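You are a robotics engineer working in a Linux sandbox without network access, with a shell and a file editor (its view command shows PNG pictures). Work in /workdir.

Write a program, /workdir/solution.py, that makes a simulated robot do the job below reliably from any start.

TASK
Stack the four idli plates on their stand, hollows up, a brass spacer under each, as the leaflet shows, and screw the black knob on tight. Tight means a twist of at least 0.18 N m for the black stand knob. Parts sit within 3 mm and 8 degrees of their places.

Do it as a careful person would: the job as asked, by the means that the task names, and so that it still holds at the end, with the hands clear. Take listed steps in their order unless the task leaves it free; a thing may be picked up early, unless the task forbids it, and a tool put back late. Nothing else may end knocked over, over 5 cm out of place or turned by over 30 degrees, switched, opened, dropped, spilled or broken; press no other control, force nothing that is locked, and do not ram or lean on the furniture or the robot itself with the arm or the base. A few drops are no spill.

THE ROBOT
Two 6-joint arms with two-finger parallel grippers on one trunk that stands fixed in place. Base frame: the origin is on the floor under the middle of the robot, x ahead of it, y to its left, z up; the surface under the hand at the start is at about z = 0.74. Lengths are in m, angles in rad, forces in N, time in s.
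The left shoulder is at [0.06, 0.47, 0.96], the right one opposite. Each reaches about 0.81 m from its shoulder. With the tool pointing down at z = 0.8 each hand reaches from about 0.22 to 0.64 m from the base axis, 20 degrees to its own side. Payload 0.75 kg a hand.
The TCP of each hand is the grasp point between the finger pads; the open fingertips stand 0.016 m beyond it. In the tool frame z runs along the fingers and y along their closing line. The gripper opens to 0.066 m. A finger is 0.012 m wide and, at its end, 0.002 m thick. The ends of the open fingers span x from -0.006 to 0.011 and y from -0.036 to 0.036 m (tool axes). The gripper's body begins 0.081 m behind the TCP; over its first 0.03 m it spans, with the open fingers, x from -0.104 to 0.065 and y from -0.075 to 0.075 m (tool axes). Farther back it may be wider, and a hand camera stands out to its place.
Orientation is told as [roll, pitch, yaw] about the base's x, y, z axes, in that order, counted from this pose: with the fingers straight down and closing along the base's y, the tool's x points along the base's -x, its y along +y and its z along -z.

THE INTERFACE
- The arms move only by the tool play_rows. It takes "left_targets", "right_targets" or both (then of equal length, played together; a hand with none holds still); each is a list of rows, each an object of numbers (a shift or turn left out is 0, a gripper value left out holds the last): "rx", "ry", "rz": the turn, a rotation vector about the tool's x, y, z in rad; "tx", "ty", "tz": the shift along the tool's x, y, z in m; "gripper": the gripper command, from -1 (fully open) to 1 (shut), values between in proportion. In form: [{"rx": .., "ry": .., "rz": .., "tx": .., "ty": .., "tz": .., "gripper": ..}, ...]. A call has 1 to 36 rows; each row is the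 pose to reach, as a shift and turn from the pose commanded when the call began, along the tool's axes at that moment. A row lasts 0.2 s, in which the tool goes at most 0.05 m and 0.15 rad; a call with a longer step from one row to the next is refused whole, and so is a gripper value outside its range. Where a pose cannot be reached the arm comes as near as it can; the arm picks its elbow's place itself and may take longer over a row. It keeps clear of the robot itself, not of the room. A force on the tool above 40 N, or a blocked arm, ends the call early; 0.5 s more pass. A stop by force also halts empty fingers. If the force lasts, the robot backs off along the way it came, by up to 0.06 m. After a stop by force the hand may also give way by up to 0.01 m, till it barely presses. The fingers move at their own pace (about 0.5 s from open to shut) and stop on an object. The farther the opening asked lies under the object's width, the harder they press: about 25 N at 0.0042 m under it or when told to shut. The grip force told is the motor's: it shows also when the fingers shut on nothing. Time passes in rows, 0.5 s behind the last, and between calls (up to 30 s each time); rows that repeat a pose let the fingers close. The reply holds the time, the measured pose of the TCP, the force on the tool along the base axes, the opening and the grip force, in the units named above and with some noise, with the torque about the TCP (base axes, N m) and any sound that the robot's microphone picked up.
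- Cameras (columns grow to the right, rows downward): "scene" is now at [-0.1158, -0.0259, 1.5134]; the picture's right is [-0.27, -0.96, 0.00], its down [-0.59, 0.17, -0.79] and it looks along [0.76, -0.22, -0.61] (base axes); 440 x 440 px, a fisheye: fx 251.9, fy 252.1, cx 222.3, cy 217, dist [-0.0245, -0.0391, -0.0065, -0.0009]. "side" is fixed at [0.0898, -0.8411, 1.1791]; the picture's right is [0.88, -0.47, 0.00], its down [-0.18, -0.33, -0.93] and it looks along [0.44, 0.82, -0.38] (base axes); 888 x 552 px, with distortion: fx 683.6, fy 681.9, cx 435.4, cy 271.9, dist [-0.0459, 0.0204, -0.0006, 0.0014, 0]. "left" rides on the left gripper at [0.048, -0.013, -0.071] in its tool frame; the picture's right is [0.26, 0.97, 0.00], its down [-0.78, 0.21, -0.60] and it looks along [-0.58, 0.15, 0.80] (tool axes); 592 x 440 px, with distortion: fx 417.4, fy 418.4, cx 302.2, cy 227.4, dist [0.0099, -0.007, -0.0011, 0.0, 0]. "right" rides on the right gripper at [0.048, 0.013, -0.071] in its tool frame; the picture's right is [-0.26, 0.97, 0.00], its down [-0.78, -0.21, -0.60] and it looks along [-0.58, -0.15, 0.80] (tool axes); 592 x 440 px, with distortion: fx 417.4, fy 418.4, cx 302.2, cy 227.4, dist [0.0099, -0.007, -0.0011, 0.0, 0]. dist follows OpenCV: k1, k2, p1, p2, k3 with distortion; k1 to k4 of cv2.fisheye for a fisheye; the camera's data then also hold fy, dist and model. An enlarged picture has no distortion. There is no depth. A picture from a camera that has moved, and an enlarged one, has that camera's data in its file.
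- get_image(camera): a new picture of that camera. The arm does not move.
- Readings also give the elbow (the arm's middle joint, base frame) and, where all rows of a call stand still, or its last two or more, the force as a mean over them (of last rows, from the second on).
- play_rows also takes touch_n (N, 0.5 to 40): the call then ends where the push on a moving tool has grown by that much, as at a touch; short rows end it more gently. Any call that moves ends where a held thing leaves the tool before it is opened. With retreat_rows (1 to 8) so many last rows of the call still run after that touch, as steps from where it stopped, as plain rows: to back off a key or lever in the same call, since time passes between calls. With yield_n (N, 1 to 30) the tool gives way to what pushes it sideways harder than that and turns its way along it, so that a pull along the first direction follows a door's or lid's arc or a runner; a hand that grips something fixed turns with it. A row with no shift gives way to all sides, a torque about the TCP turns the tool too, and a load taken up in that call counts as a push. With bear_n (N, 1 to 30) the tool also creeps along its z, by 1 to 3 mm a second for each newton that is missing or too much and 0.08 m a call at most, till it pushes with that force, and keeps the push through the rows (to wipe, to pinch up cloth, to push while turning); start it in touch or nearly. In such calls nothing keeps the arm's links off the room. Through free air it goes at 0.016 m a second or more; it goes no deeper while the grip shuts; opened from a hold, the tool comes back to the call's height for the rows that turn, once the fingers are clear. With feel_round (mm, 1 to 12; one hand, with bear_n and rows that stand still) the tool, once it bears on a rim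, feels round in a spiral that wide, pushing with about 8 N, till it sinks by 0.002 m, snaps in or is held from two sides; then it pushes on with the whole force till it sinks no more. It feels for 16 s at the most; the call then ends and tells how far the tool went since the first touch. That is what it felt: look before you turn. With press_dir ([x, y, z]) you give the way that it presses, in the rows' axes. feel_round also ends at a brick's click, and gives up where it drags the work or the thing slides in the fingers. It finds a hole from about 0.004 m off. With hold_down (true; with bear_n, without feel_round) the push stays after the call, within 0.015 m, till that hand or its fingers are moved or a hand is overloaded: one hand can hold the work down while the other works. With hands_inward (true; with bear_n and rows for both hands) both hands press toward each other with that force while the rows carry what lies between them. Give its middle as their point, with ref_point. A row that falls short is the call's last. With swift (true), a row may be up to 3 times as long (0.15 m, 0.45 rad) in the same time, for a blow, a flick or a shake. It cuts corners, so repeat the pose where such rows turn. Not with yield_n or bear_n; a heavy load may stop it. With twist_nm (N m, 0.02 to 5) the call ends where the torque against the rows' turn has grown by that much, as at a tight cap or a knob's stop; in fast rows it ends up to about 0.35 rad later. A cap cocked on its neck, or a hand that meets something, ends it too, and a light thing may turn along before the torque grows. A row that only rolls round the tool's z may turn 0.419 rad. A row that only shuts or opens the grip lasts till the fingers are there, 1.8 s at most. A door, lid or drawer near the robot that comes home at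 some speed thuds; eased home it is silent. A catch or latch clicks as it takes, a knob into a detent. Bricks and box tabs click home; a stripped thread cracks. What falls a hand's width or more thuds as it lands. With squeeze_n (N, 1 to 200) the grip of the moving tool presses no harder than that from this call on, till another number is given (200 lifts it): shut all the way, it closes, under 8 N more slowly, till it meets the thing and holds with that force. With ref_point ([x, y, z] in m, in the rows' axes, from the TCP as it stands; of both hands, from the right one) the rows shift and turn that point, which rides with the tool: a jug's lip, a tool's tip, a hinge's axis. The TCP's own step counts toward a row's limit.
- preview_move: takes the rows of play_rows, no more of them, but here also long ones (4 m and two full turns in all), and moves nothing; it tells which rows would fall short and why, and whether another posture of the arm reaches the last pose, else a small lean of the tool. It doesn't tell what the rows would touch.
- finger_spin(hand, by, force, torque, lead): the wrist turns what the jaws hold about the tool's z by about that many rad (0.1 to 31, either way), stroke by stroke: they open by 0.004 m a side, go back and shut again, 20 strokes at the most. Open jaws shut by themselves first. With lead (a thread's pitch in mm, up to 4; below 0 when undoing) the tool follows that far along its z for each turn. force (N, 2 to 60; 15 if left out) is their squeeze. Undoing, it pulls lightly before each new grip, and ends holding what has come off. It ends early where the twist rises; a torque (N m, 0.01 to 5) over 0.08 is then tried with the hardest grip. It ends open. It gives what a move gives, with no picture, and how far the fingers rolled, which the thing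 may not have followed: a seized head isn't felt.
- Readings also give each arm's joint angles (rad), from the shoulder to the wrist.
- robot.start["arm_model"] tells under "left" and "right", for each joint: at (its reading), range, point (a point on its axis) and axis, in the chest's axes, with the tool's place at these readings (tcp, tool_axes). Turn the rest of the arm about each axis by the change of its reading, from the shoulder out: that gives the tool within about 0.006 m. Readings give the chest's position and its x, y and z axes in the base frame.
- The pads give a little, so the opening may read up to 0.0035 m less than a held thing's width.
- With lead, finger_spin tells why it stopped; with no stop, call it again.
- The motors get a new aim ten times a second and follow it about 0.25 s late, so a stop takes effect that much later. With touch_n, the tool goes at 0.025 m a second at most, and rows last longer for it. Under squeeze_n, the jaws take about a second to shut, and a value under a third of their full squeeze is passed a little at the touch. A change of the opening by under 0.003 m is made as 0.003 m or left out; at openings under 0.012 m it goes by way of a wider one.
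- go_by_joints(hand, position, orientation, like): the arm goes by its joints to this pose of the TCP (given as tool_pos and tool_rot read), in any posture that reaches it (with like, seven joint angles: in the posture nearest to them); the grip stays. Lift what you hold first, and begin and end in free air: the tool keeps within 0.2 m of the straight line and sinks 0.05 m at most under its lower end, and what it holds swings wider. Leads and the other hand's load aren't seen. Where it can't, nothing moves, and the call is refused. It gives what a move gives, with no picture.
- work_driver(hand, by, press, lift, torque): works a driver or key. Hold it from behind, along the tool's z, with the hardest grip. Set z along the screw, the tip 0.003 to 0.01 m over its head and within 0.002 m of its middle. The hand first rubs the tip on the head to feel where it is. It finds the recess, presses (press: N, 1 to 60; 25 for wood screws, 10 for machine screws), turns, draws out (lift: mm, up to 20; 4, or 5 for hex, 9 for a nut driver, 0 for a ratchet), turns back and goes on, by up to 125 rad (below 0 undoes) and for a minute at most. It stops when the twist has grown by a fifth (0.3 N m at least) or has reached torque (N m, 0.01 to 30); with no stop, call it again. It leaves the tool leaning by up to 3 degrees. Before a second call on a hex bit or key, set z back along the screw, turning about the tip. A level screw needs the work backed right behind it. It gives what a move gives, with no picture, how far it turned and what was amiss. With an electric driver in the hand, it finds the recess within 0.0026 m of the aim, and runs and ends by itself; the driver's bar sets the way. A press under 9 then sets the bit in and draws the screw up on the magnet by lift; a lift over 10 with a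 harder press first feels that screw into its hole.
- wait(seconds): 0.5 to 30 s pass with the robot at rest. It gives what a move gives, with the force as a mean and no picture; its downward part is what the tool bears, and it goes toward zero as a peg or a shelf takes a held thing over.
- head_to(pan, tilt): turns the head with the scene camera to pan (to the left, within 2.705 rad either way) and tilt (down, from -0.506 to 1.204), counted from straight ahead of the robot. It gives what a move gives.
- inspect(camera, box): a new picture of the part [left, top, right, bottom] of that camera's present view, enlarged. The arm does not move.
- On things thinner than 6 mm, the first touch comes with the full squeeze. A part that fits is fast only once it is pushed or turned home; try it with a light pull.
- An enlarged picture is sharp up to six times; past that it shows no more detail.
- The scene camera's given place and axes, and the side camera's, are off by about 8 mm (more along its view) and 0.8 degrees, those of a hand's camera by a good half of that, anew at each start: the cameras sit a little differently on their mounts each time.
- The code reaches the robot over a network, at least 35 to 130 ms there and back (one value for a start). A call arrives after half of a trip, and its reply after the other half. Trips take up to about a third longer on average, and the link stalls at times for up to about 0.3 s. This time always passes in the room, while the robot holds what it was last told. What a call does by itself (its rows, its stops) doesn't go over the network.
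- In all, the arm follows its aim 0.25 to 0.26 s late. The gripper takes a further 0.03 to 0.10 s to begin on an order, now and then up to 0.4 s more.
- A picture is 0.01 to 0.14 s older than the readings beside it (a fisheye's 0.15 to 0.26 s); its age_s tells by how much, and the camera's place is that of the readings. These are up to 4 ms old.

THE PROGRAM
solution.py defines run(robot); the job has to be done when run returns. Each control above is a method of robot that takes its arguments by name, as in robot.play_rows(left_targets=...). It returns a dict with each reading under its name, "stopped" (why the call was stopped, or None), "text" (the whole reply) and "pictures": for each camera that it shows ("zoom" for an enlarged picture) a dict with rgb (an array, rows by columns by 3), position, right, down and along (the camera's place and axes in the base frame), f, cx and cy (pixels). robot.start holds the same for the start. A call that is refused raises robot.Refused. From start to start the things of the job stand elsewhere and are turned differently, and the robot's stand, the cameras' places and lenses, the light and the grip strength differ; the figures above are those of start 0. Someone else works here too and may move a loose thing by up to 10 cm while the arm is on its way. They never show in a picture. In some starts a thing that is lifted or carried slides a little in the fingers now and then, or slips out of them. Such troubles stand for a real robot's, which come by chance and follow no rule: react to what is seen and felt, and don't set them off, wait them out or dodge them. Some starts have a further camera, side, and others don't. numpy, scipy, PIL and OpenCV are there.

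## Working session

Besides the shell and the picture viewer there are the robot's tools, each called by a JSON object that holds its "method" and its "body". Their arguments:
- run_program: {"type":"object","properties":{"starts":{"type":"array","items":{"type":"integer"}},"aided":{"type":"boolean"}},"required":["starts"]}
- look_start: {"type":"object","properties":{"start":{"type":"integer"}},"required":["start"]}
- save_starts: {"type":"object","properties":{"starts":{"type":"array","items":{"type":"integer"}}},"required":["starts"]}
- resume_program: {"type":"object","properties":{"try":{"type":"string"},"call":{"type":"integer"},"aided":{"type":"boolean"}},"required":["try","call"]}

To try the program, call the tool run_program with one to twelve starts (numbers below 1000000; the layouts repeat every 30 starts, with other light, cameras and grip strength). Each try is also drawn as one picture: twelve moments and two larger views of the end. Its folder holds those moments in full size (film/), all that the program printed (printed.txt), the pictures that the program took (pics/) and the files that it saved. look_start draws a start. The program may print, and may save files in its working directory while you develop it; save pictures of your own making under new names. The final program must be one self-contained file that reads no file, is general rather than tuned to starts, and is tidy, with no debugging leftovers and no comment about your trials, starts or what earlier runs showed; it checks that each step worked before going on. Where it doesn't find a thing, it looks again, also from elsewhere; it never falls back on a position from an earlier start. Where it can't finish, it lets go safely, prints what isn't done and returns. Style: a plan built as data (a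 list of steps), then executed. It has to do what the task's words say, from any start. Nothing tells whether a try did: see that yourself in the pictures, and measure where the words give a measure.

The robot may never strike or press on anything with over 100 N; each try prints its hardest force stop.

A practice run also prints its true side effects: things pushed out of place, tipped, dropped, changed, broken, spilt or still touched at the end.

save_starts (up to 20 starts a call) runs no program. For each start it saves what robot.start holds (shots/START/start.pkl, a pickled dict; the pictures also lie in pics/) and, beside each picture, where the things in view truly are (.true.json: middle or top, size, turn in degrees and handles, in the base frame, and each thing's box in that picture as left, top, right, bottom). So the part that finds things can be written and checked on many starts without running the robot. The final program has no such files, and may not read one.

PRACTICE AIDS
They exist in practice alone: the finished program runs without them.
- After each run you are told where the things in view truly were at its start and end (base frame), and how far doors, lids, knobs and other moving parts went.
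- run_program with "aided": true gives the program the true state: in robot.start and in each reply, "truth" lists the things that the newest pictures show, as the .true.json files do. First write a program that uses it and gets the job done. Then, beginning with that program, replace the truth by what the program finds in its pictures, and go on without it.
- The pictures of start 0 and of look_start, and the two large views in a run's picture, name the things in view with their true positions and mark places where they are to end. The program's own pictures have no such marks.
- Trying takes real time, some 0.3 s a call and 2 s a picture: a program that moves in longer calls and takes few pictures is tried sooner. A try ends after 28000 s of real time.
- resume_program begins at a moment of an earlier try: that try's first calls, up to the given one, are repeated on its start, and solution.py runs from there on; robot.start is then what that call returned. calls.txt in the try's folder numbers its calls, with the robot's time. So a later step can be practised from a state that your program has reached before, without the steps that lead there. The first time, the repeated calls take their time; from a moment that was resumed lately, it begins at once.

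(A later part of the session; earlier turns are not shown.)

```bash
cd /workdir && cat src/10_geometry.py src/20_camera.py src/30_things.py
```

```text
import math

import cv2
import numpy as np
from scipy.ndimage import gaussian_filter1d
from scipy.spatial.transform import Rotation

# ---------------------------------------------------------------- geometry

UP = np.array([0.0, 0.0, 1.0])
LEVEL = np.eye(3)
THIRD = 2 * math.pi / 3
DEG = math.pi / 180


class Trouble(Exception):
    """A step did not work out."""


def unit(v):
    return np.asarray(v, float) / np.linalg.norm(v)


def wrap(angle, period=2 * math.pi):
    return (angle + period / 2) % period - period / 2


def flat(v):
    return np.array([v[0], v[1], 0.0])


def toward(azimuth):
    return np.array([math.cos(azimuth), math.sin(azimuth), 0.0])


def azimuth_of(v):
    return math.atan2(v[1], v[0])


def turn(vector):
    """Rotation matrix of a rotation vector."""
    return cv2.Rodrigues(np.asarray(vector, float))[0]


def turn_of(R):
    return Rotation.from_matrix(R).as_rotvec()


def leaning(x, y):
    return turn([x, y, 0.0])


def frame_of(axis):
    """The smallest rotation that takes the vertical to this axis."""
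    w = np.cross(UP, axis)
    size = np.linalg.norm(w)
    return turn(w * math.atan2(size, axis[2]) / max(size, 1e-9))


def hand_frame(heading, tilt):
    """Tool axes with the fingers tilted from straight down toward heading, and closing across it."""
    return turn(UP * heading) @ turn([0, -tilt, 0]) @ np.diag([-1.0, 1.0, -1.0])


def heading_of(R):
    return math.atan2(-R[0, 1], R[1, 1])


def robust_fit(residual, start, prior, spread, rounds=6):
    """Gauss-Newton with Cauchy weights. Residuals are in units of their own scatter; the unknowns
    have the given prior values and spreads. Returns the unknowns, their covariance and the residuals."""
    x, spread = np.array(start, float), np.asarray(spread, float)
    for _ in range(rounds):
        r = residual(x)
        J = np.array([(residual(x + step) - r) * 1e3 for step in np.diag(spread * 1e-3)]).T
        scale = max(2.0, 1.5 * np.median(np.abs(r))) if len(r) else 1.0
        w = 1 / (1 + (r / scale) ** 2)
        cov = np.linalg.inv(J.T @ (w[:, None] * J) + np.eye(len(x)))
        x = x - spread * (cov @ (J.T @ (w * r) + (x - prior) / spread))
    return x, cov * np.outer(spread, spread), residual(x)


# ---------------------------------------------------------------- pictures

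class View:
    """One picture with its camera's model."""

    def __init__(self, picture):
        self.rgb = np.asarray(picture['rgb'], np.float32)
        self.h, self.w = self.rgb.shape[:2]
        self.pos = np.array(picture['position'], float)
        axes = np.array([picture['right'], picture['down'], picture['along']], float).T
        self.R = Rotation.from_matrix(axes).as_matrix()
        self.f = np.array([picture['f'], picture.get('fy', picture['f'])], float)
        self.c = np.array([picture['cx'], picture['cy']], float)
        self.dist = np.array(picture['dist'], float) if picture.get('dist') is not None else None
        self.fisheye = picture.get('model') == 'fisheye'
        self.tones = np.log(self.rgb + 40)
        self.grey = np.log(self.rgb.mean(2) + 40)
        self.hands = []

    def project(self, points):
        Q = (np.asarray(points, float) - self.pos) @ self.R
        xy = Q[..., :2] / np.maximum(Q[..., 2:], 1e-3)
        if self.dist is not None:
            k = self.dist
            r2 = (xy ** 2).sum(-1, keepdims=True)
            if self.fisheye:
                r = np.sqrt(r2) + 1e-12
                t = np.arctan(r)
                xy = xy * t * (1 + k[0] * t ** 2 + k[1] * t ** 4 + k[2] * t ** 6 + k[3] * t ** 8) / r
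            else:
                r2 = np.minimum(r2, 2.0)
                x, y = xy[..., :1], xy[..., 1:]
                skew = [2 * k[2] * x * y + k[3] * (r2 + 2 * x * x), k[2] * (r2 + 2 * y * y) + 2 * k[3] * x * y]
                xy = xy * (1 + k[0] * r2 + k[1] * r2 ** 2) + np.concatenate(skew, -1)
        return xy * self.f + self.c

    def pixels_per_metre(self, point):
        return self.f[0] / np.linalg.norm(point - self.pos)

    def inside(self, uv, margin=2):
        u, v = uv[..., 0], uv[..., 1]
        return (u > margin) & (u < self.w - 1 - margin) & (v > margin) & (v < self.h - 1 - margin)

    def shows(self, points):
        """Which points lie in the picture with no known finger in front of them."""
        seen = self.inside(self.project(points), 4)
        back = self.pos - points
        back = back / np.linalg.norm(back, axis=1, keepdims=True)
        rays = points[:, None] + back[:, None] * (0.001 * 1.09 ** np.arange(8, 70) - 0.001)[:, None]
        ahead = (rays - self.pos) @ self.R[:, 2] > 0
        for p, R, opening in self.hands:
            seen &= ~(in_fingers((rays - p) @ R, opening) & ahead).any(1)
        return seen

    def flattened(self, centre, half, res, axes=LEVEL):
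        """The picture resampled on a square of a plane, and which of it was seen."""
        g = np.arange(-half, half + res / 2, res)
        uv = self.project(centre + g[None, :, None] * axes[:, 0] + g[:, None, None] * axes[:, 1])
        shrink = res * self.pixels_per_metre(centre)
        source = cv2.GaussianBlur(self.rgb, (0, 0), 0.4 * shrink) if shrink > 1.3 else self.rgb
        return sample(source, uv), self.inside(uv)

    def box_round(self, points):
        """A box for inspect, shaped like the picture, that holds these points."""
        uv = self.project(points)
        size = np.array([self.w, self.h])
        half = size / 2 * np.clip(((uv.max(0) - uv.min(0)) / size).max(), 1 / 6, 1)
        middle = np.clip((uv.max(0) + uv.min(0)) / 2, half, size - half)
        return [int(round(v)) for v in (*(middle - half), *(middle + half))]


def sample(image, uv):
    points = np.asarray(uv, np.float32).reshape(-1, 2)
    padded = np.vstack([points, np.zeros((-len(points) % 1024, 2), np.float32)]).reshape(-1, 1024, 2)
    values = cv2.remap(image, padded, None, cv2.INTER_LINEAR, borderMode=cv2.BORDER_REPLICATE)
    return values.reshape(-1, *image.shape[2:])[:len(points)].reshape(uv.shape[:-1] + image.shape[2:])


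def ball(centre, radius):
    """Points on a sphere, to say what an enlarged picture has to hold."""
    d = np.array([[x, y, z] for x in (-1, 0, 1) for y in (-1, 0, 1) for z in (-1, 0, 1) if x or y or z], float)
    return centre + radius * d / np.linalg.norm(d, axis=1, keepdims=True)


# An outline model is an array of rows: a point, the edge's tangent there, and the outward direction.

def line_edges(a, b, outward, n):
    a, b = np.array(a, float), np.array(b, float)
    s = (np.arange(n)[:, None] + 0.5) / n
    return np.hstack([a + s * (b - a), np.tile(unit(b - a), (n, 1)), np.tile(outward, (n, 1))])


def arc_edges(centre, axes, r, z, n, first=0.0, last=2 * math.pi):
    a = first + (last - first) * (np.arange(n) + 0.5) / n
    outward = np.c_[np.cos(a), np.sin(a)] @ axes[:, :2].T
    tangent = np.c_[-np.sin(a), np.cos(a)] @ axes[:, :2].T
    return np.hstack([centre + r * outward + z * axes[:, 2], tangent, outward])


def facing(view, centre, axes, r):
    """The angles round a cylinder between which its wall faces the camera."""
    v = axes.T @ (view.pos - centre)
    half = math.acos(min(0.95, r / max(math.hypot(v[0], v[1]), 1e-6)))
    return azimuth_of(v) - half, azimuth_of(v) + half


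def near_edges(view, centre, axes, r, z, n):
    return arc_edges(centre, axes, r, z, n, *facing(view, centre, axes, r))


def far_edges(view, centre, axes, r, z, n):
    first, last = facing(view, centre, axes, r)
    return arc_edges(centre, axes, r, z, n, last, first + 2 * math.pi)


def wall_edges(view, centre, axes, r, low, high, n):
    sides = [axes @ toward(a) for a in facing(view, centre, axes, r)]
    return np.vstack([line_edges(centre + r * d + low * axes[:, 2], centre + r * d + high * axes[:, 2], d, n)
                      for d in sides])


def outline(view, edges):
    """Picture points and outward normals of an outline model."""
    uv = view.project(edges[:, :3])
    t = view.project(edges[:, :3] + 1e-5 * edges[:, 3:6]) - uv
    normal = t[:, ::-1] * [1, -1] / (np.linalg.norm(t, axis=1, keepdims=True) + 1e-12)
    outward = view.project(edges[:, :3] + 1e-5 * edges[:, 6:9]) - uv
    return uv, normal * np.where((normal * outward).sum(1) < 0, -1, 1)[:, None]


def edge_steps(image, uv, normal, reach, smooth):
    """The offset along each normal to the best step within reach, and that step's height.
    In a grey image only steps from dark inside to light outside count."""
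    s = np.arange(-reach - 3 * smooth, reach + 3 * smooth + 0.01, 0.5)
    line = uv[:, None] + s[:, None] * normal[:, None]
    aside = smooth * (normal[:, ::-1] * [1, -1])[:, None]
    profile = sum(sample(image, line + k * aside) for k in (-1, 0, 1)) / 3
    d = gaussian_filter1d(profile, 2 * smooth, axis=1, order=1, mode='nearest') * 5 * smooth
    d = np.maximum(d, 0) if image.ndim == 2 else np.sqrt((d ** 2).mean(2))
    peak = np.zeros(d.shape, bool)
    peak[:, 1:-1] = (d[:, 1:-1] >= d[:, :-2]) & (d[:, 1:-1] > d[:, 2:])
    score = np.where(peak & (np.abs(s) <= reach), np.sqrt(d) * np.exp(-0.5 * (s / reach) ** 2), 0)
    k = np.clip(score.argmax(1), 1, len(s) - 2)
    a, b, c = (d[np.arange(len(uv)), k + i] for i in (-1, 0, 1))
    return s[k] + 0.5 * np.clip((c - a) / 2 / np.maximum(2 * b - a - c, 1e-9), -1, 1), b * (score.max(1) > 0)


def shift_scores(view, image, edges, shifts, blur, enough):
    """How well the outline lies on the picture's edges after each shift, from 0 to 1."""
    smooth = cv2.GaussianBlur(image, (0, 0), blur)
    gu, gv = (cv2.Sobel(smooth, -1, *order, ksize=1) * 1.25 * blur for order in ((1, 0), (0, 1)))
    normal = outline(view, edges)[1].astype(np.float32)
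    nu, nv = (normal[:, i] if image.ndim == 2 else normal[:, i, None] for i in (0, 1))
    scores = []
    for batch in np.array_split(shifts, 1 + len(shifts) // 2000):
        uv = view.project(edges[:, :3] + batch[:, None])
        u, v = sample(gu, uv), sample(gv, uv)
        across, along = u * nu + v * nv, u * nv - v * nu
        if image.ndim == 3:
            across, along = np.sqrt((across ** 2).mean(2)), np.sqrt((along ** 2).mean(2))
        step = np.maximum(across - np.abs(along), 0)
        scores.append((step / (step + enough) * view.inside(uv)).mean(1))
    return np.concatenate(scores)


def grid(reach, step):
    axes = [np.arange(-round(r / step), round(r / step) + 1) * step for r in reach]
    return np.stack(np.meshgrid(*axes, indexing='ij'), -1).reshape(-1, 3)


def fit_outline(view, image, model, start, prior, spread, reaches, least, smooth=1.0):
    """Draws model(x) onto the picture's edges. Returns x, its covariance, and for each visible
    point of the outline whether an edge lies on it (nan for the hidden ones)."""
    x = np.array(start, float)
    for reach in reaches:
        edges = model(x)
        uv, normal = outline(view, edges)
        offset, height = edge_steps(image, uv, normal, reach, smooth)
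        seen = view.shows(edges[:, :3])
        use = seen & (height > least)
        target = uv + offset[:, None] * normal
        scatter = max(0.3 * smooth, reach / 8)
        x, cov, r = robust_fit(lambda x: ((view.project(model(x)[:, :3]) - target) * normal).sum(1)[use] / scatter,
                               x, prior, np.array(spread) / 3, 3)
    hits = np.where(seen, 0.0, np.nan)
    hits[use] = np.abs(r) * scatter < smooth
    return x, cov, hits


def share(hits):
    seen = ~np.isnan(hits)
    return hits[seen].mean() if seen.sum() >= 0.25 * len(hits) else 0.0


def dark_spots(image, seen, sigma, least):
    """Centres and strengths of small round dark spots, strongest first."""
    G = cv2.GaussianBlur(np.log(image.mean(2) + 40), (0, 0), sigma)
    xx, yy = cv2.Sobel(G, -1, 2, 0, ksize=1) * sigma ** 2, cv2.Sobel(G, -1, 0, 2, ksize=1) * sigma ** 2
    xy = cv2.Sobel(G, -1, 1, 1, ksize=3) * sigma ** 2 / 4
    weak = (xx + yy) / 2 - np.hypot((xx - yy) / 2, xy)
    S = np.sqrt(np.maximum(xx * yy - xy ** 2, 0)) * (weak > 0)
    peak = (S == cv2.dilate(S, np.ones((5, 5)))) & (weak > least) & (weak > 0.4 * S) & seen
    peak[[0, -1]] = peak[:, [0, -1]] = False
    y, x = np.nonzero(peak)
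    order = np.argsort(-weak[y, x])[:300]
    y, x = y[order], x[order]

    def between(a, b):
        return np.clip((b - a) / 2 / np.maximum(2 * S[y, x] - a - b, 1e-9), -1, 1)

    return np.c_[x + between(S[y, x - 1], S[y, x + 1]), y + between(S[y - 1, x], S[y + 1, x])], weak[y, x]


# ---------------------------------------------------------------- the things and how to find them

TABLE, TRAY = 0.740, 0.744
FOOT_RADIUS, FOOT_RIM, BOSS_TOP = 0.068, 0.0035, 0.016
ROD_RADIUS, ROD_TOP, THREAD = 0.003, 0.180, 0.013
ROD_CHAMFER = (0.0026, -0.0004)
BORE_RADIUS = 0.0036
SPACER_RADIUS, SPACER_HEIGHT = 0.009, 0.015
PLATE_RADIUS, HUB_RADIUS, HUB_HEIGHT = 0.080, 0.010, 0.023
PLATE_FACE = 0.0123                     # the face with the vents, above the hub's lower end
VENT_GROUP = np.array([[0.054, 0, 0], [0.062, 0, 0], [0.069, 0.005, 0], [0.069, -0.005, 0]])
VENTS = np.vstack([VENT_GROUP @ turn(UP * k * THIRD).T for k in range(3)])
KNOB_RADIUS, KNOB_HEIGHT, STEM_RADIUS, STEM_HEIGHT = 0.0159, 0.029, 0.009, 0.0157
KNOB_CROWN = (0.0155, 0.0272)            # radius and height of the rounded edge as it shows from above
MIDDLE = {'plate': PLATE_FACE, 'spacer': SPACER_HEIGHT, 'knob': 0.022, 'foot': 0.002}     # the height of what is seen
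FINGER_END = 0.016


class Thing:
    """A round thing: the middle of its underside, its axes, and how well the picture bore it out."""

    def __init__(self, kind, base, axes=LEVEL, quality=1.0):
        self.kind, self.base, self.axes, self.quality = kind, np.array(base, float), axes, quality

    @property
    def axis(self):
        return self.axes[:, 2]

    @property
    def yaw(self):
        return azimuth_of(self.axes[:, 0])

    def at(self, height):
        return self.base + height * self.axis


def in_fingers(points, opening):
    """Which points, given in tool axes, lie inside a finger."""
    x, y, back = points[..., 0], np.abs(points[..., 1]) - opening / 2, FINGER_END - points[..., 2]
    return ((back > -0.0005) & (back < 0.1) & (y > 0.0003) & (y < 0.003 + 0.43 * back)
            & (x > -0.002 - 0.3 * back) & (x < 0.009 + 0.21 * back))


def finger_edges(opening):
    """The fingers' outline as the hand's own camera sees it, in tool axes."""
    edges = []
    for s in (1, -1):
        y = opening / 2
        edges += [line_edges([-0.00225, s * (y + 0.00017), 0.014], [-0.01585, s * (y + 0.00393), -0.024], [0, -s, 0], 20),
                  line_edges([0.00666, s * y, FINGER_END], [-0.00003, s * y, FINGER_END], [0, -s, 0], 8),
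                  line_edges([0.00857, s * (y + 0.00296), 0.014], [0.01389, s * (y + 0.01415), -0.012], [1, 0, 1], 20)]
    return np.vstack(edges)


def find_mount(view, opening):
    """How the camera sits off its nominal place on the hand (shift and turn), from the fingers in
    a view whose camera is given in tool axes. Returns None if they were not made out."""
    edges = finger_edges(opening)
    shifts = grid([0.014, 0.014, 0.016], 0.001)
    start = np.r_[-shifts[shift_scores(view, view.grey, edges[::2], shifts, 4.0, 0.4).argmax()], 0, 0, 0]

    def model(x):
        R = turn(x[3:])
        return np.hstack([(edges[:, :3] - view.pos - x[:3]) @ R + view.pos, edges[:, 3:6] @ R, edges[:, 6:] @ R])

    x, _, hits = fit_outline(view, view.grey, model, start, np.zeros(6), [0.006] * 3 + [0.006] * 3, (10, 5, 3, 2), 0.2)
    return x if share(hits) > 0.65 else None


def vent_groups(z, power):
    """Groups of four spots (complex positions) in the vents' pattern: spots, plate's centre, direction."""
    groups = []
    for i, j in zip(*np.nonzero(np.abs(np.abs(z[:, None] - z) - 0.008) < 0.002)):
        miss = [np.abs(z - z[j] - (z[j] - z[i]) * (7 + 5j * s) / 8) for s in (1, -1)]
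        if max(m.min() for m in miss) < 0.0017:
            spots = [i, j, miss[0].argmin(), miss[1].argmin()]
            way = (z[spots[2]] + z[spots[3]]) / 2 - z[i]
            groups.append((spots, z[j] - 0.062 * way / abs(way), np.angle(way)))
    return sorted(groups, key=lambda group: -power[group[0]].min())[:16]


def find_plate(view, near, reach=0.04, axis=UP):
    """The plate nearest to a guessed place, from the vent holes; its x axis points at a group of them."""
    res, half = 0.0004, PLATE_RADIUS + reach
    axes = frame_of(axis)
    middle = near + PLATE_FACE * axis
    xy, power = dark_spots(*view.flattened(middle, half, res, axes), 0.0012 / res, 0.015)
    xy = xy * res - half
    uv = view.project(middle + xy @ axes[:, :2].T)
    groups = vent_groups(xy[:, 0] + 1j * xy[:, 1], power)
    scale = view.pixels_per_metre(middle)

    def axes_of(x):
        return leaning(*x[3:5]) @ turn(UP * x[5])

    def vents(x):
        return view.project(VENTS @ axes_of(x).T + x[:3])

    found = []
    for spots, centre, yaw in groups:
        pairs = dict(enumerate(spots))
        for others, other_centre, other_yaw in groups:
            k = int(round((other_yaw - yaw) / THIRD)) % 3
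            if 4 * k not in pairs and abs(other_centre - centre) < 0.035 and abs(wrap(other_yaw - yaw, THIRD)) < 0.35:
                pairs.update({4 * k + n: spot for n, spot in enumerate(others)})
        x = prior = np.r_[middle + axes[:, :2] @ [centre.real, centre.imag], turn_of(axes)[:2], yaw]
        for gate in (0.003, 0.0012, 0.0006, 0.0006):
            holes, seen = list(pairs), uv[list(pairs.values())]
            x, _, r = robust_fit(lambda x: (vents(x)[holes] - seen).ravel() / 0.12, x, prior,
                                 [0.03] * 3 + [0.06, 0.06, 0.5], 4)
            D = np.linalg.norm(vents(x)[:, None] - uv, axis=2)
            pairs = {n: D[n].argmin() for n in range(len(VENTS)) if D[n].min() < max(gate * scale, 1.0)}
            if len(pairs) < 4:
                break
        plate = Thing('plate', x[:3] - PLATE_FACE * axes_of(x)[:, 2], axes_of(x), len(pairs))
        plate.scatter = 0.12 * math.sqrt(np.mean(r ** 2)) / scale
        if len(pairs) >= 6 and np.linalg.norm(plate.base - near) < reach + 0.02:
            found.append(plate)
            if len(pairs) >= 8:
                break
    return max(found, key=lambda plate: plate.quality, default=None)


def spacer_edges(view, base, axes):
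    return np.vstack([arc_edges(base, axes, SPACER_RADIUS, SPACER_HEIGHT, 48),
                      arc_edges(base, axes, BORE_RADIUS, SPACER_HEIGHT, 24),
                      wall_edges(view, base, axes, SPACER_RADIUS, 0.001, SPACER_HEIGHT - 0.001, 5),
                      near_edges(view, base, axes, SPACER_RADIUS, 0, 10)])


def knob_edges(view, base, axes):
    first, last = facing(view, base, axes, KNOB_RADIUS)
    return np.vstack([far_edges(view, base, axes, *KNOB_CROWN, 40),
                      arc_edges(base, axes, KNOB_RADIUS, STEM_HEIGHT, 12, first + 0.1, first + 0.9),
                      arc_edges(base, axes, KNOB_RADIUS, STEM_HEIGHT, 12, last - 0.9, last - 0.1)])


def foot_edges(view, base, axes):
    return np.vstack([far_edges(view, base, axes, FOOT_RADIUS - 0.0003, FOOT_RIM, 50),
                      near_edges(view, base, axes, FOOT_RADIUS - 0.0014, FOOT_RIM + 0.0005, 20),
                      near_edges(view, base, axes, FOOT_RADIUS, 0, 20),
                      wall_edges(view, base, axes, ROD_RADIUS, BOSS_TOP + 0.004, 0.05, 8)])


def hub_edges(view, base, axes):
    return np.vstack([arc_edges(base, axes, HUB_RADIUS, HUB_HEIGHT, 48), arc_edges(base, axes, BORE_RADIUS, HUB_HEIGHT, 24)])


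def find_outline(view, kind, near, reach, axes=LEVEL, lean=0.003):
    """The spacer, knob, foot or plate's hub within reach (along x, y and z) of a guessed place."""
    edges, image, size, least = {'spacer': (spacer_edges, view.tones, SPACER_RADIUS, 0.04),
                                 'plate': (hub_edges, view.tones, HUB_RADIUS, 0.02),
                                 'knob': (knob_edges, view.grey, KNOB_RADIUS, 0.06),
                                 'foot': (foot_edges, view.tones, FOOT_RADIUS, 0.03)}[kind]
    scale = view.pixels_per_metre(near)
    step = max(size / 16, max(reach) / 50, np.prod(reach) ** (1 / 3) / 12)
    blur = max(1.0, 0.7 * step * scale)
    shifts = grid(reach, step)
    start = near + shifts[shift_scores(view, image, edges(view, near, axes)[::2], shifts, blur, 4 * least).argmax()]
    x, cov, hits = fit_outline(view, image, lambda x: edges(view, x[:3], leaning(*x[3:]) @ axes), np.r_[start, 0, 0],
                               np.r_[near, 0, 0], np.r_[np.maximum(reach, 2e-4), lean, lean],
                               (2 * blur + 2, blur + 2, 3, 2), least)
    thing = Thing(kind, x[:3], leaning(*x[3:]) @ axes, share(hits))
    thing.hits = hits
    return thing


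def find_rod(view, tip, bare, reach):
    """The rod's tip within reach of a guessed place, where a length of it is bare. The place is
    sharp across the line of sight; along it, it keeps the guessed height."""
    def edges(tip, axes=LEVEL):
        return np.vstack([wall_edges(view, tip, axes, ROD_RADIUS, -bare, -0.001, 40),
                          far_edges(view, tip, axes, ROD_CHAMFER[0], ROD_CHAMFER[1], 12)])

    scale = view.pixels_per_metre(tip)
    step = max(0.0002, reach / 40)
    blur = max(1.0, 0.7 * step * scale)
    shifts = grid([reach, reach, 0], step)
    start = tip + shifts[shift_scores(view, view.tones, edges(tip), shifts, blur, 0.1).argmax()]
    x, _, hits = fit_outline(view, view.tones, lambda x: edges(np.r_[x[:2], tip[2]], leaning(*x[2:])), np.r_[start[:2], 0, 0],
                             np.r_[tip[:2], 0, 0], [reach, reach, 0.002, 0.002], (2 * blur + 2, 4, 3), 0.03, 1.5)
    rod = Thing('rod', np.r_[x[:2], tip[2]], leaning(*x[2:]), share(hits))
    rod.hits = hits
    return rod


def find_held_plate(view, hub):
    """The plate whose hub has been found, with the turn and lean that the visible vents show."""
    res, half = 0.0004, PLATE_RADIUS
    xy, _ = dark_spots(*view.flattened(hub.at(PLATE_FACE), half, res, hub.axes), 0.0012 / res, 0.015)
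    uv = view.project(hub.at(PLATE_FACE) + (xy * res - half) @ hub.axes[:, :2].T)
    top, arms = hub.at(HUB_HEIGHT), (VENTS + (PLATE_FACE - HUB_HEIGHT) * UP) @ hub.axes.T
    gate = 0.0008 * view.pixels_per_metre(top)

    def misses(x):
        return view.project(top + arms @ turn(x).T)[:, None] - uv

    if len(uv) == 0:
        return None
    turns = [hub.axes @ [a, b, c] for a in (-0.015, 0, 0.015) for b in (-0.015, 0, 0.015) for c in np.arange(-0.3, 0.3, 0.008)]
    x = max(turns, key=lambda x: np.maximum(1.5 * gate - np.linalg.norm(misses(x), axis=2).min(1), 0).sum())
    for _ in range(2):
        D = np.linalg.norm(misses(x), axis=2)
        holes = np.nonzero(D.min(1) < 1.5 * gate)[0]
        x, _, r = robust_fit(lambda x: misses(x)[holes, D.argmin(1)[holes]].ravel() / 0.4, x, hub.axis * (x @ hub.axis),
                             [0.008, 0.008, 0.008], 3)
    axes = turn(x) @ hub.axes
    plate = Thing('plate', top - HUB_HEIGHT * axes[:, 2], axes, len(holes))
    return plate if len(holes) >= 3 and np.abs(r).max() < 4 else None
```

```bash
cd /workdir && cat src/40_survey.py src/50_arm.py src/55_head.py
```

```text
# ---------------------------------------------------------------- the table from the head camera

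NEAR, FAR, WIDE = 0.16, 0.82, 0.76       # the part of the table that is surveyed
CELL = 0.00125


def mosaic(views):
    """Pictures from one place, joined into one whose pixels are equal squares of the table top."""
    eye = views[0].pos
    x, y = np.meshgrid(np.arange(FAR, NEAR, -CELL), np.arange(WIDE, -WIDE, -CELL), indexing='ij')
    points = np.stack([x, y, np.full_like(x, TABLE)], -1)
    total, weights = np.zeros(points.shape), np.full(x.shape, 1e-6)
    for view in views:
        uv = view.project(points)
        weight = np.clip(np.minimum(uv, [view.w - 1, view.h - 1] - uv).min(2), 0, 20) * view.f[0] ** 4 * 1e-11
        total += weight[..., None] * sample(view.rgb, uv)
        weights += weight
    top = View(dict(rgb=total / weights[..., None], position=eye, right=[0, -1, 0], down=[-1, 0, 0], along=-UP,
                    f=(eye[2] - TABLE) / CELL, cx=(WIDE - eye[1]) / CELL, cy=(FAR - eye[0]) / CELL))
    top.points = points
    return top


def ring_mean(image, inner, outer):
    n = int(outer / CELL) + 1
    r = CELL * np.hypot(*np.mgrid[-n:n + 1, -n:n + 1])
    kernel = np.float32((r >= inner) & (r <= outer))
    return cv2.filter2D(image, -1, kernel / kernel.sum())


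def best_places(points, scores, least, apart, count):
    places = []
    while len(places) < count and scores.max() > least:
        places.append(points[scores.argmax()])
        scores = np.where(np.linalg.norm(points - places[-1], axis=1) < apart, least, scores)
    return places


def likely_places(top, kind, floor=TRAY):
    """Where things of a kind may stand, the likeliest first."""
    if kind in ('plate', 'foot'):
        radius, rim = (PLATE_RADIUS, PLATE_FACE + 0.002) if kind == 'plate' else (FOOT_RADIUS, FOOT_RIM)
        middle = np.array([(NEAR + FAR) / 2, 0, floor])
        shifts = grid([(FAR - NEAR) / 2, WIDE, 0], 0.005)
        scores = shift_scores(top, top.tones, arc_edges(middle, LEVEL, radius, rim, 36), shifts, 2.5, 0.1)
        return best_places(middle + shifts, scores, 0.2, 0.05, 6)
    if kind == 'spacer':
        red, green, blue = np.moveaxis(top.tones, 2, 0)
        yellow = np.minimum(green - blue, 0.25 + 2 * (red - green)) - 1.5 * np.maximum(red - green - 0.3, 0)
        scores = np.minimum(ring_mean(yellow, 0.005, 0.008) - ring_mean(yellow, 0.012, 0.016),
                            ring_mean(top.grey, 0.005, 0.008) - ring_mean(top.grey, 0, 0.0025))
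        height, least = SPACER_HEIGHT, 0.08
    else:
        brightest = top.tones.max(2)
        dark = np.clip((np.median(brightest) - 0.45 - brightest) / 0.2, 0, 1)
        scores = ring_mean(dark, 0, 0.015) - 2 * ring_mean(dark, 0.027, 0.035)
        height, least = KNOB_HEIGHT - 0.009, 0.3
    points = top.points.reshape(-1, 3)
    points = top.pos + (points - top.pos) * (top.pos[2] - floor - height) / (top.pos[2] - TABLE) - height * UP
    return best_places(points, scores.ravel(), least, 0.017 if kind == 'spacer' else 0.04, 6)


def free_room(top, foot):
    """For each pixel of the table, how far the bare table top reaches round it; the stand counts as bare."""
    tones = cv2.GaussianBlur(top.tones, (0, 0), 1.0)
    distance = np.linalg.norm(top.points[..., :2] - foot[:2], axis=2)
    change = tones - np.median(tones[(distance > 0.085) & (distance < 0.11) & (top.points[..., 0] < foot[0] + 0.03)], 0)
    light = change.mean(2)
    bare = np.uint8((np.abs(change - light[..., None]).max(2) < 0.12) & (np.abs(light) < 0.4))
    bare[distance < FOOT_RADIUS + 0.006] = 1
    ends = top.project(np.array([foot, foot + ROD_TOP * UP])).round().astype(int).tolist()
    cv2.line(bare, *map(tuple, ends), 1, int(0.02 / CELL))
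    bare = cv2.morphologyEx(bare, cv2.MORPH_CLOSE, np.ones((3, 3), np.uint8))
    return CELL * cv2.distanceTransform(np.pad(bare, 1), cv2.DIST_L2, cv2.DIST_MASK_PRECISE)[1:-1, 1:-1]


# ---------------------------------------------------------------- the arms

SIDES = ('left', 'right')
JOINTS = [0, 1, 3, 4, 5, 6]
OPEN = 0.066
WRIST = 0.2                              # from the wrist's middle to the TCP
SLACK = np.array([0.003, 0.010, 0.0045, 0.0035, 0.0035, 0.003])     # friction's dead band in each joint
CAMERA_PLACE = {'left': np.array([0.0484, -0.01285, -0.0706]), 'right': np.array([0.0484, 0.01285, -0.0706])}
CAMERA_AXES = {'left': turn([-0.54376, -0.41816, 1.26407]), 'right': turn([-0.44824, -0.58211, 1.75944])}


class Chain:
    """An arm's kinematics, from the model that the robot tells."""

    def __init__(self, start, side):
        model = start['arm_model'][side]
        chest, chest_axes = np.array(start['chest position']), np.array(start['chest axes']).T
        self.at = np.array(model['at'])[JOINTS]
        self.range = np.array(model['range'])[JOINTS]
        self.points = np.array(model['point'])[JOINTS] @ chest_axes.T + chest
        self.axes = np.array([unit(chest_axes @ model['axis'][j]) for j in JOINTS])
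        self.tcp = chest_axes @ model['tcp'] + chest
        self.tool = Rotation.from_matrix(chest_axes @ np.array(model['tool_axes']).T).as_matrix()
        self.shoulder = self.points[1]
        self.sign = np.sign(self.axes[0, 2])
        self.reach = sum(np.linalg.norm(self.points[a] - self.points[b]) for a, b in ((1, 2), (2, 4)))

    def forward(self, q):
        """The tool's place and axes, and each joint's point and axis."""
        R, t = np.eye(3), np.zeros(3)
        points, axes = [], []
        for point, axis, angle in zip(self.points, self.axes, q - self.at):
            points.append(R @ point + t)
            axes.append(R @ axis)
            step = turn(axis * angle)
            t, R = t + R @ (point - step @ point), R @ step
        return R @ self.tcp + t, R @ self.tool, np.array(points), np.array(axes)

    def error(self, q, p, R):
        """How far a pose lies from that of q, and the Jacobian at q."""
        here, axes_here, points, axes = self.forward(q)
        return np.r_[p - here, turn_of(R @ axes_here.T)], np.vstack([np.cross(axes, here - points).T, axes.T])

    def inverse(self, p, R, seed=None):
        """Joint angles for a pose, or None."""
        if np.linalg.norm(p - WRIST * R[:, 2] - self.shoulder) > self.reach - 0.003:
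            return None
        if seed is None:
            bearing = azimuth_of(p - WRIST * R[:, 2] - self.shoulder)
            seed = [self.sign * bearing, 0.2, 1.7, 0, 1.2, self.sign * wrap(bearing - heading_of(R))]
        q = np.array(seed, float)
        for _ in range(40):
            e, J = self.error(q, p, R)
            if np.abs(e).max() < 2e-5:
                return q
            step = np.linalg.solve(J.T @ J + 1e-5 * np.eye(6), J.T @ e)
            q = np.clip(q + step * min(1, 0.4 / np.abs(step).max()), self.range[:, 0] + 0.08, self.range[:, 1] - 0.08)
        return None


class Arm:
    """One arm with its camera. Poses are true ones: the motors' readings with the offsets that
    the arm has learned from its own pictures."""

    def __init__(self, body, side):
        self.body, self.side = body, side
        self.chain = Chain(body.now, side)
        self.offsets, self.mount, self.finger_mount = np.zeros(6), np.zeros(6), np.zeros(6)
        self.lag = np.zeros(6)           # how far the command is reckoned to lie ahead of the motors
        self.sightings = []
        self.lens = View(body.now['pictures'][side])
        self.read()

    def read(self):
        """Joint angles from the last reply, refined by the finer reading of the TCP's place."""
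        now = self.body.now
        q = np.array(now[self.side + '_joint angles'])[JOINTS]
        R = Rotation.from_euler('xyz', now[self.side + '_tool_rot']).as_matrix() @ hand_frame(0, 0)
        e, J = self.chain.error(q, np.array(now[self.side + '_tool_pos']), R)
        weight = np.array([4, 4, 4, 0.6, 0.6, 0.6]) ** 2
        self.q = q + np.linalg.solve(J.T @ (weight[:, None] * J) + 0.3 * np.eye(6), J.T @ (weight * e))
        self.opening = now[self.side + '_gripper_width']

    def pose(self, q=None):
        return self.chain.forward((self.q if q is None else q) + self.offsets)[:2]

    def joints_for(self, p, R, seed=None):
        q = self.chain.inverse(p, R, None if seed is None else seed + self.offsets)
        return None if q is None else q - self.offsets

    def bearing(self, point):
        return azimuth_of(point - self.chain.shoulder)

    def camera(self, p, R, mount=None):
        mount = self.mount if mount is None else mount
        return p + R @ (CAMERA_PLACE[self.side] + mount[:3]), R @ turn(mount[3:]) @ CAMERA_AXES[self.side]

    def viewpoint(self, target, azimuth, elevation, distance):
        """The tool pose from which the camera looks at target along azimuth, down by elevation."""
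        along = CAMERA_AXES[self.side][:, 2]
        tilt = math.acos(math.sin(elevation) / math.hypot(along[0], along[2])) - math.atan2(-along[0], along[2])
        R = hand_frame(azimuth - azimuth_of(hand_frame(0, tilt) @ along), tilt)
        return target - distance * R @ along - R @ CAMERA_PLACE[self.side], R

    def look(self, points=None):
        """A picture, enlarged to what holds the points if any are given."""
        p, R = self.pose()
        self.lens.pos, self.lens.R = self.camera(p, R)
        view = self.body.picture(self.side, None if points is None else self.lens.box_round(points))
        view.pos, view.R = self.lens.pos, self.lens.R
        view.hands = [(*arm.pose(), arm.opening) for arm in self.body.arms.values()]
        return view

    # Learning the offsets

    def note_fingers(self, view):
        pose = view.pos, view.R, view.hands
        view.pos, view.R, view.hands = CAMERA_PLACE[self.side], CAMERA_AXES[self.side], []
        mount = find_mount(view, self.opening)
        view.pos, view.R, view.hands = pose
        return mount

    def note_plate(self, view, plate, name, height):
        """Keeps a sighting of a plate that lies level at this height; name ties sightings of one plate together."""
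        self.sightings.append((self.q, view.R.T @ (plate.base - view.pos), view.R.T @ plate.axes, name, height))

    def learn(self):
        """Fits the joints' and the camera's offsets so that all sightings agree."""
        names = sorted({s[3] for s in self.sightings})

        def seen(x):
            rows = []
            for q, base, axes, _, _ in self.sightings:
                eye, eye_axes = self.camera(*self.chain.forward(q + x[:6])[:2], x[6:12])
                axes = eye_axes @ axes
                rows.append(np.r_[eye + eye_axes @ base, axes[:2, 2], azimuth_of(axes[:, 0])])
            return np.array(rows)

        def residual(x):
            rows, out = seen(x), []
            for name in names:
                mine = [i for i, s in enumerate(self.sightings) if s[3] == name]
                group = rows[mine]
                group[:, 5] = wrap(group[:, 5] - group[0, 5], THIRD)
                mean = group.mean(0)
                out.append(((group - mean) / [4e-4, 4e-4, 4e-4, 0.002, 0.002, 0.003]).ravel())
                out.append([(mean[2] - self.sightings[mine[0]][4]) / 5e-4, mean[3] / 0.002, mean[4] / 0.002])
            return np.concatenate(out)

        prior = np.r_[self.offsets[0], np.zeros(5), self.finger_mount]
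        spread = [1e-4, 0.01, 0.01, 0.045, 0.03, 0.04, 3e-4, 3e-4, 4e-4, 0.003, 0.003, 0.003]
        x, _, r = robust_fit(residual, np.r_[self.offsets, self.mount], prior, spread, 7)
        self.offsets, self.mount = x[:6], x[6:]
        return np.median(np.abs(r))

    # Moving

    def track(self, waypoints, step=0.035, spin=0.13):
        """Joint angles, one set a row, along straight lines through the waypoints (place, axes)."""
        q, path = self.q, []
        p0, R0 = self.pose()
        for p1, R1 in waypoints:
            aside = [wrap(heading_of(R) - self.bearing(p)) for p, R in ((p0, R0), (p1, R1))]
            swing = aside[1] - aside[0] + wrap(self.bearing(p1) - self.bearing(p0))
            rest = turn_of(turn(-UP * swing) @ R1 @ R0.T)
            n = max(1, math.ceil(np.linalg.norm(p1 - p0) / step), math.ceil(math.hypot(swing, np.linalg.norm(rest)) / spin))
            for s in np.arange(1, n + 1) / n:
                q = self.joints_for(p0 + s * (p1 - p0), turn(UP * swing * s) @ turn(rest * s) @ R0, q)
                if q is None:
                    raise Trouble(f'the {self.side} arm cannot reach {np.round(p1, 3)}')
                path.append(q)
            p0, R0 = p1, R1
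        return path

    def rows(self, path):
        """Rows for play_rows; each joint is aimed beyond its goal by its dead band."""
        start = self.q + self.lag
        aims, last, lag = [start], self.q, self.lag
        for q in path:
            lag = np.clip(lag + 2 * (q - last), -SLACK, SLACK)
            aims.append(q + lag)
            last = q
        poses = [self.chain.forward(start)[:2]]
        for a, b in zip(aims, aims[1:]):
            (p0, R0), (p1, R1) = poses[-1], self.chain.forward(b)[:2]
            n = 1 + int(max(np.linalg.norm(p1 - p0) / 0.048, np.linalg.norm(turn_of(R0.T @ R1)) / 0.145))
            poses += [self.chain.forward(a + (b - a) * (i + 1) / n)[:2] for i in range(n)]
        return poses, aims[-1]

    def go(self, *waypoints, step=0.035, opening=None, hold=0, **options):
        path = self.track(waypoints, step)
        return self.body.play({self: path + path[-1:] * hold}, opening, **options)

    def within_reach(self, p, R):
        """This place, drawn in toward the shoulder as far as the reach needs."""
        inward = unit(flat(self.chain.shoulder - p))
        return next((p + d * inward for d in np.arange(0, 0.2, 0.005)
                     if np.linalg.norm(p + d * inward - WRIST * R[:, 2] - self.chain.shoulder) < self.chain.reach - 0.015), p)

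    def over(self, p, R, height):
        """Waypoints up to a height, across at it, and down to a pose."""
        ends = [(self.within_reach(np.r_[q[:2], height], S), S) for q, S in (self.pose(), (p, R)) if q[2] < height]
        return ends + [(p, R)]

    def nudge(self, point, shift, R):
        """Shifts a point of the tool a little, with the joints that answer best, and turns the tool toward R."""
        p, now = self.pose()
        J = self.chain.error(self.q + self.offsets, p, now)[1]
        J[:3] += np.cross(J[3:].T, now @ point).T
        weight = 1 / np.array([3e-4, 3e-4, 6e-4, 0.015, 0.015, 0.015])
        A, e = weight[:, None] * J, weight * np.r_[shift, turn_of(R @ now.T)]
        step = np.linalg.solve(A.T @ A + np.diag((0.3 * SLACK / SLACK.min() ** 2) ** 2 * 0.1), A.T @ e)
        return self.body.play({self: [self.q + step]})

    def point(self, point):
        p, R = self.pose()
        return p + R @ point

    def settle(self, point, target, R, across, upright, tries=12):
        """Nudges until a point of the tool lies at target, within so much across and upright."""
        for _ in range(tries):
            miss = target - self.point(point)
            if math.hypot(*miss[:2]) < across and abs(miss[2]) < upright:
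                break
            self.nudge(point, 0.8 * miss * [1, 1, abs(miss[2]) > 0.5 * upright], R)
        return target - self.point(point)

    def set_opening(self, opening, rows=2, **options):
        return self.body.play({self: [self.q] * rows}, opening, **options)


class Body:
    """The robot: its last readings, its arms, and the calls that move them."""

    def __init__(self, robot):
        self.robot, self.now = robot, robot.start
        self.arms = {side: Arm(self, side) for side in SIDES}

    def call(self, name, **arguments):
        try:
            self.now = getattr(self.robot, name)(**arguments)
        except self.robot.Refused as refusal:
            raise Trouble(f'{name} was refused: {refusal}')
        for arm in self.arms.values():
            arm.read()
        return self.now

    def picture(self, camera, box=None):
        if box is None:
            return View(self.robot.get_image(camera=camera)['pictures'][camera])
        return View(self.robot.inspect(camera=camera, box=box)['pictures']['zoom'])

    def play(self, paths, opening=None, **options):
        """Plays joint paths on one arm or both. Returns why it was stopped, or None."""
        plans = {arm: arm.rows(path) for arm, path in paths.items()}
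        short = {arm: np.abs(np.array(path) - arm.q).max() < 0.03 for arm, path in paths.items()}
        count = max(len(poses) for poses, _ in plans.values()) - 1
        for first in range(0, count, 36):
            targets = {}
            for arm, (poses, _) in plans.items():
                poses = poses + poses[-1:] * (count + 1 - len(poses))
                p0, R0 = poses[first]
                rows = [dict(zip(('tx', 'ty', 'tz', 'rx', 'ry', 'rz'), map(float, np.r_[R0.T @ (p - p0), turn_of(R0.T @ R)])))
                        for p, R in poses[first + 1:first + 37]]
                if opening is not None:
                    rows[0]['gripper'] = float(np.clip(1 - 2 * opening / OPEN, -1, 1))
                targets[arm.side + '_targets'] = rows
            if self.call('play_rows', **targets, **options)['stopped']:
                break
        for arm, (_, aim) in plans.items():
            arm.lag = np.zeros(6) if self.now['stopped'] else np.clip(aim - (arm.q if short[arm] else paths[arm][-1]), -SLACK, SLACK)
        return self.now['stopped']


# ---------------------------------------------------------------- the head

class Head:
    """The scene camera, with the offset of its mount as learned from what the hands saw."""

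    def __init__(self, body):
        self.body, self.mount, self.lens = body, np.zeros(6), None

    def aim(self, pan=0.0, tilt=0.9):
        self.body.call('head_to', pan=pan, tilt=tilt)
        self.lens = self.look()

    def look(self, points=None):
        view = self.body.picture('scene', None if points is None else self.lens.box_round(points))
        view.told = view.pos, view.R
        self.correct(view, self.mount)
        view.hands = [(*arm.pose(), arm.opening) for arm in self.body.arms.values()]
        return view

    @staticmethod
    def correct(view, mount):
        p, R = view.told
        view.pos, view.R = p + R @ mount[:3], R @ turn(mount[3:])

    def find(self, kind, near, reach):
        """A thing that stands near a guessed place, or None."""
        radius = {'plate': PLATE_RADIUS, 'foot': FOOT_RADIUS}.get(kind, KNOB_RADIUS)
        view = self.look(ball(near, radius + reach + 0.01))
        if kind == 'plate':
            thing = find_plate(view, near, reach)
        else:
            thing = find_outline(view, kind, near, [reach, reach, 0.01 if kind == 'foot' else 0], lean=0.01)
            thing = thing if thing.quality > 0.7 else None
        if thing is not None:
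            middle = thing.at(MIDDLE[kind]) - view.pos
            thing.base = view.pos + middle * (near[2] + MIDDLE[kind] - view.pos[2]) / middle[2] - MIDDLE[kind] * UP
            thing.ray = view.R.T @ unit(middle)
        return thing

    def table(self):
        boxes = [np.array([[x, y + side, TABLE] for x in (NEAR + 0.06, FAR - 0.08) for side in (-0.23, 0.23)])
                 for y in (-0.4, 0, 0.4)]
        return mosaic([self.look()] + [self.look(box) for box in boxes])

    def gather(self, top, kind, count):
        """Up to count things of a kind, each borne out by an enlarged picture."""
        things = []
        for place in likely_places(top, kind, TABLE if kind == 'foot' else TRAY):
            thing = self.find(kind, place, 0.012) if len(things) < count else None
            if thing is not None and all(np.linalg.norm(thing.base - other.base) > 0.015 for other in things):
                things.append(thing)
        return things

    def agree(self, pairs):
        """Sets the mount's offset and the arms' turn about their bases so that all see the things in
        the same places. Each pair is an arm, a thing as that arm saw it, and as the head saw it."""
        arms = list(self.body.arms.values())

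        def residual(x):
            self.correct(self.lens, x[:6])
            out = []
            for arm, by_arm, by_head in pairs:
                pivot = arm.chain.points[0]
                point = pivot + turn(arm.chain.axes[0] * x[6 + arms.index(arm)]) @ (by_arm.at(MIDDLE[by_arm.kind]) - pivot)
                out.append((self.lens.R.T @ unit(point - self.lens.pos) - by_head.ray) / 0.001)
            return np.concatenate(out)

        x, _, r = robust_fit(residual, np.zeros(8), np.zeros(8), [0.008] * 3 + [0.014] * 3 + [0.02] * 2, 8)
        self.mount = x[:6]
        self.correct(self.lens, self.mount)
        for arm, change in zip(arms, x[6:]):
            arm.offsets[0] += change
        return np.abs(r).max()
```

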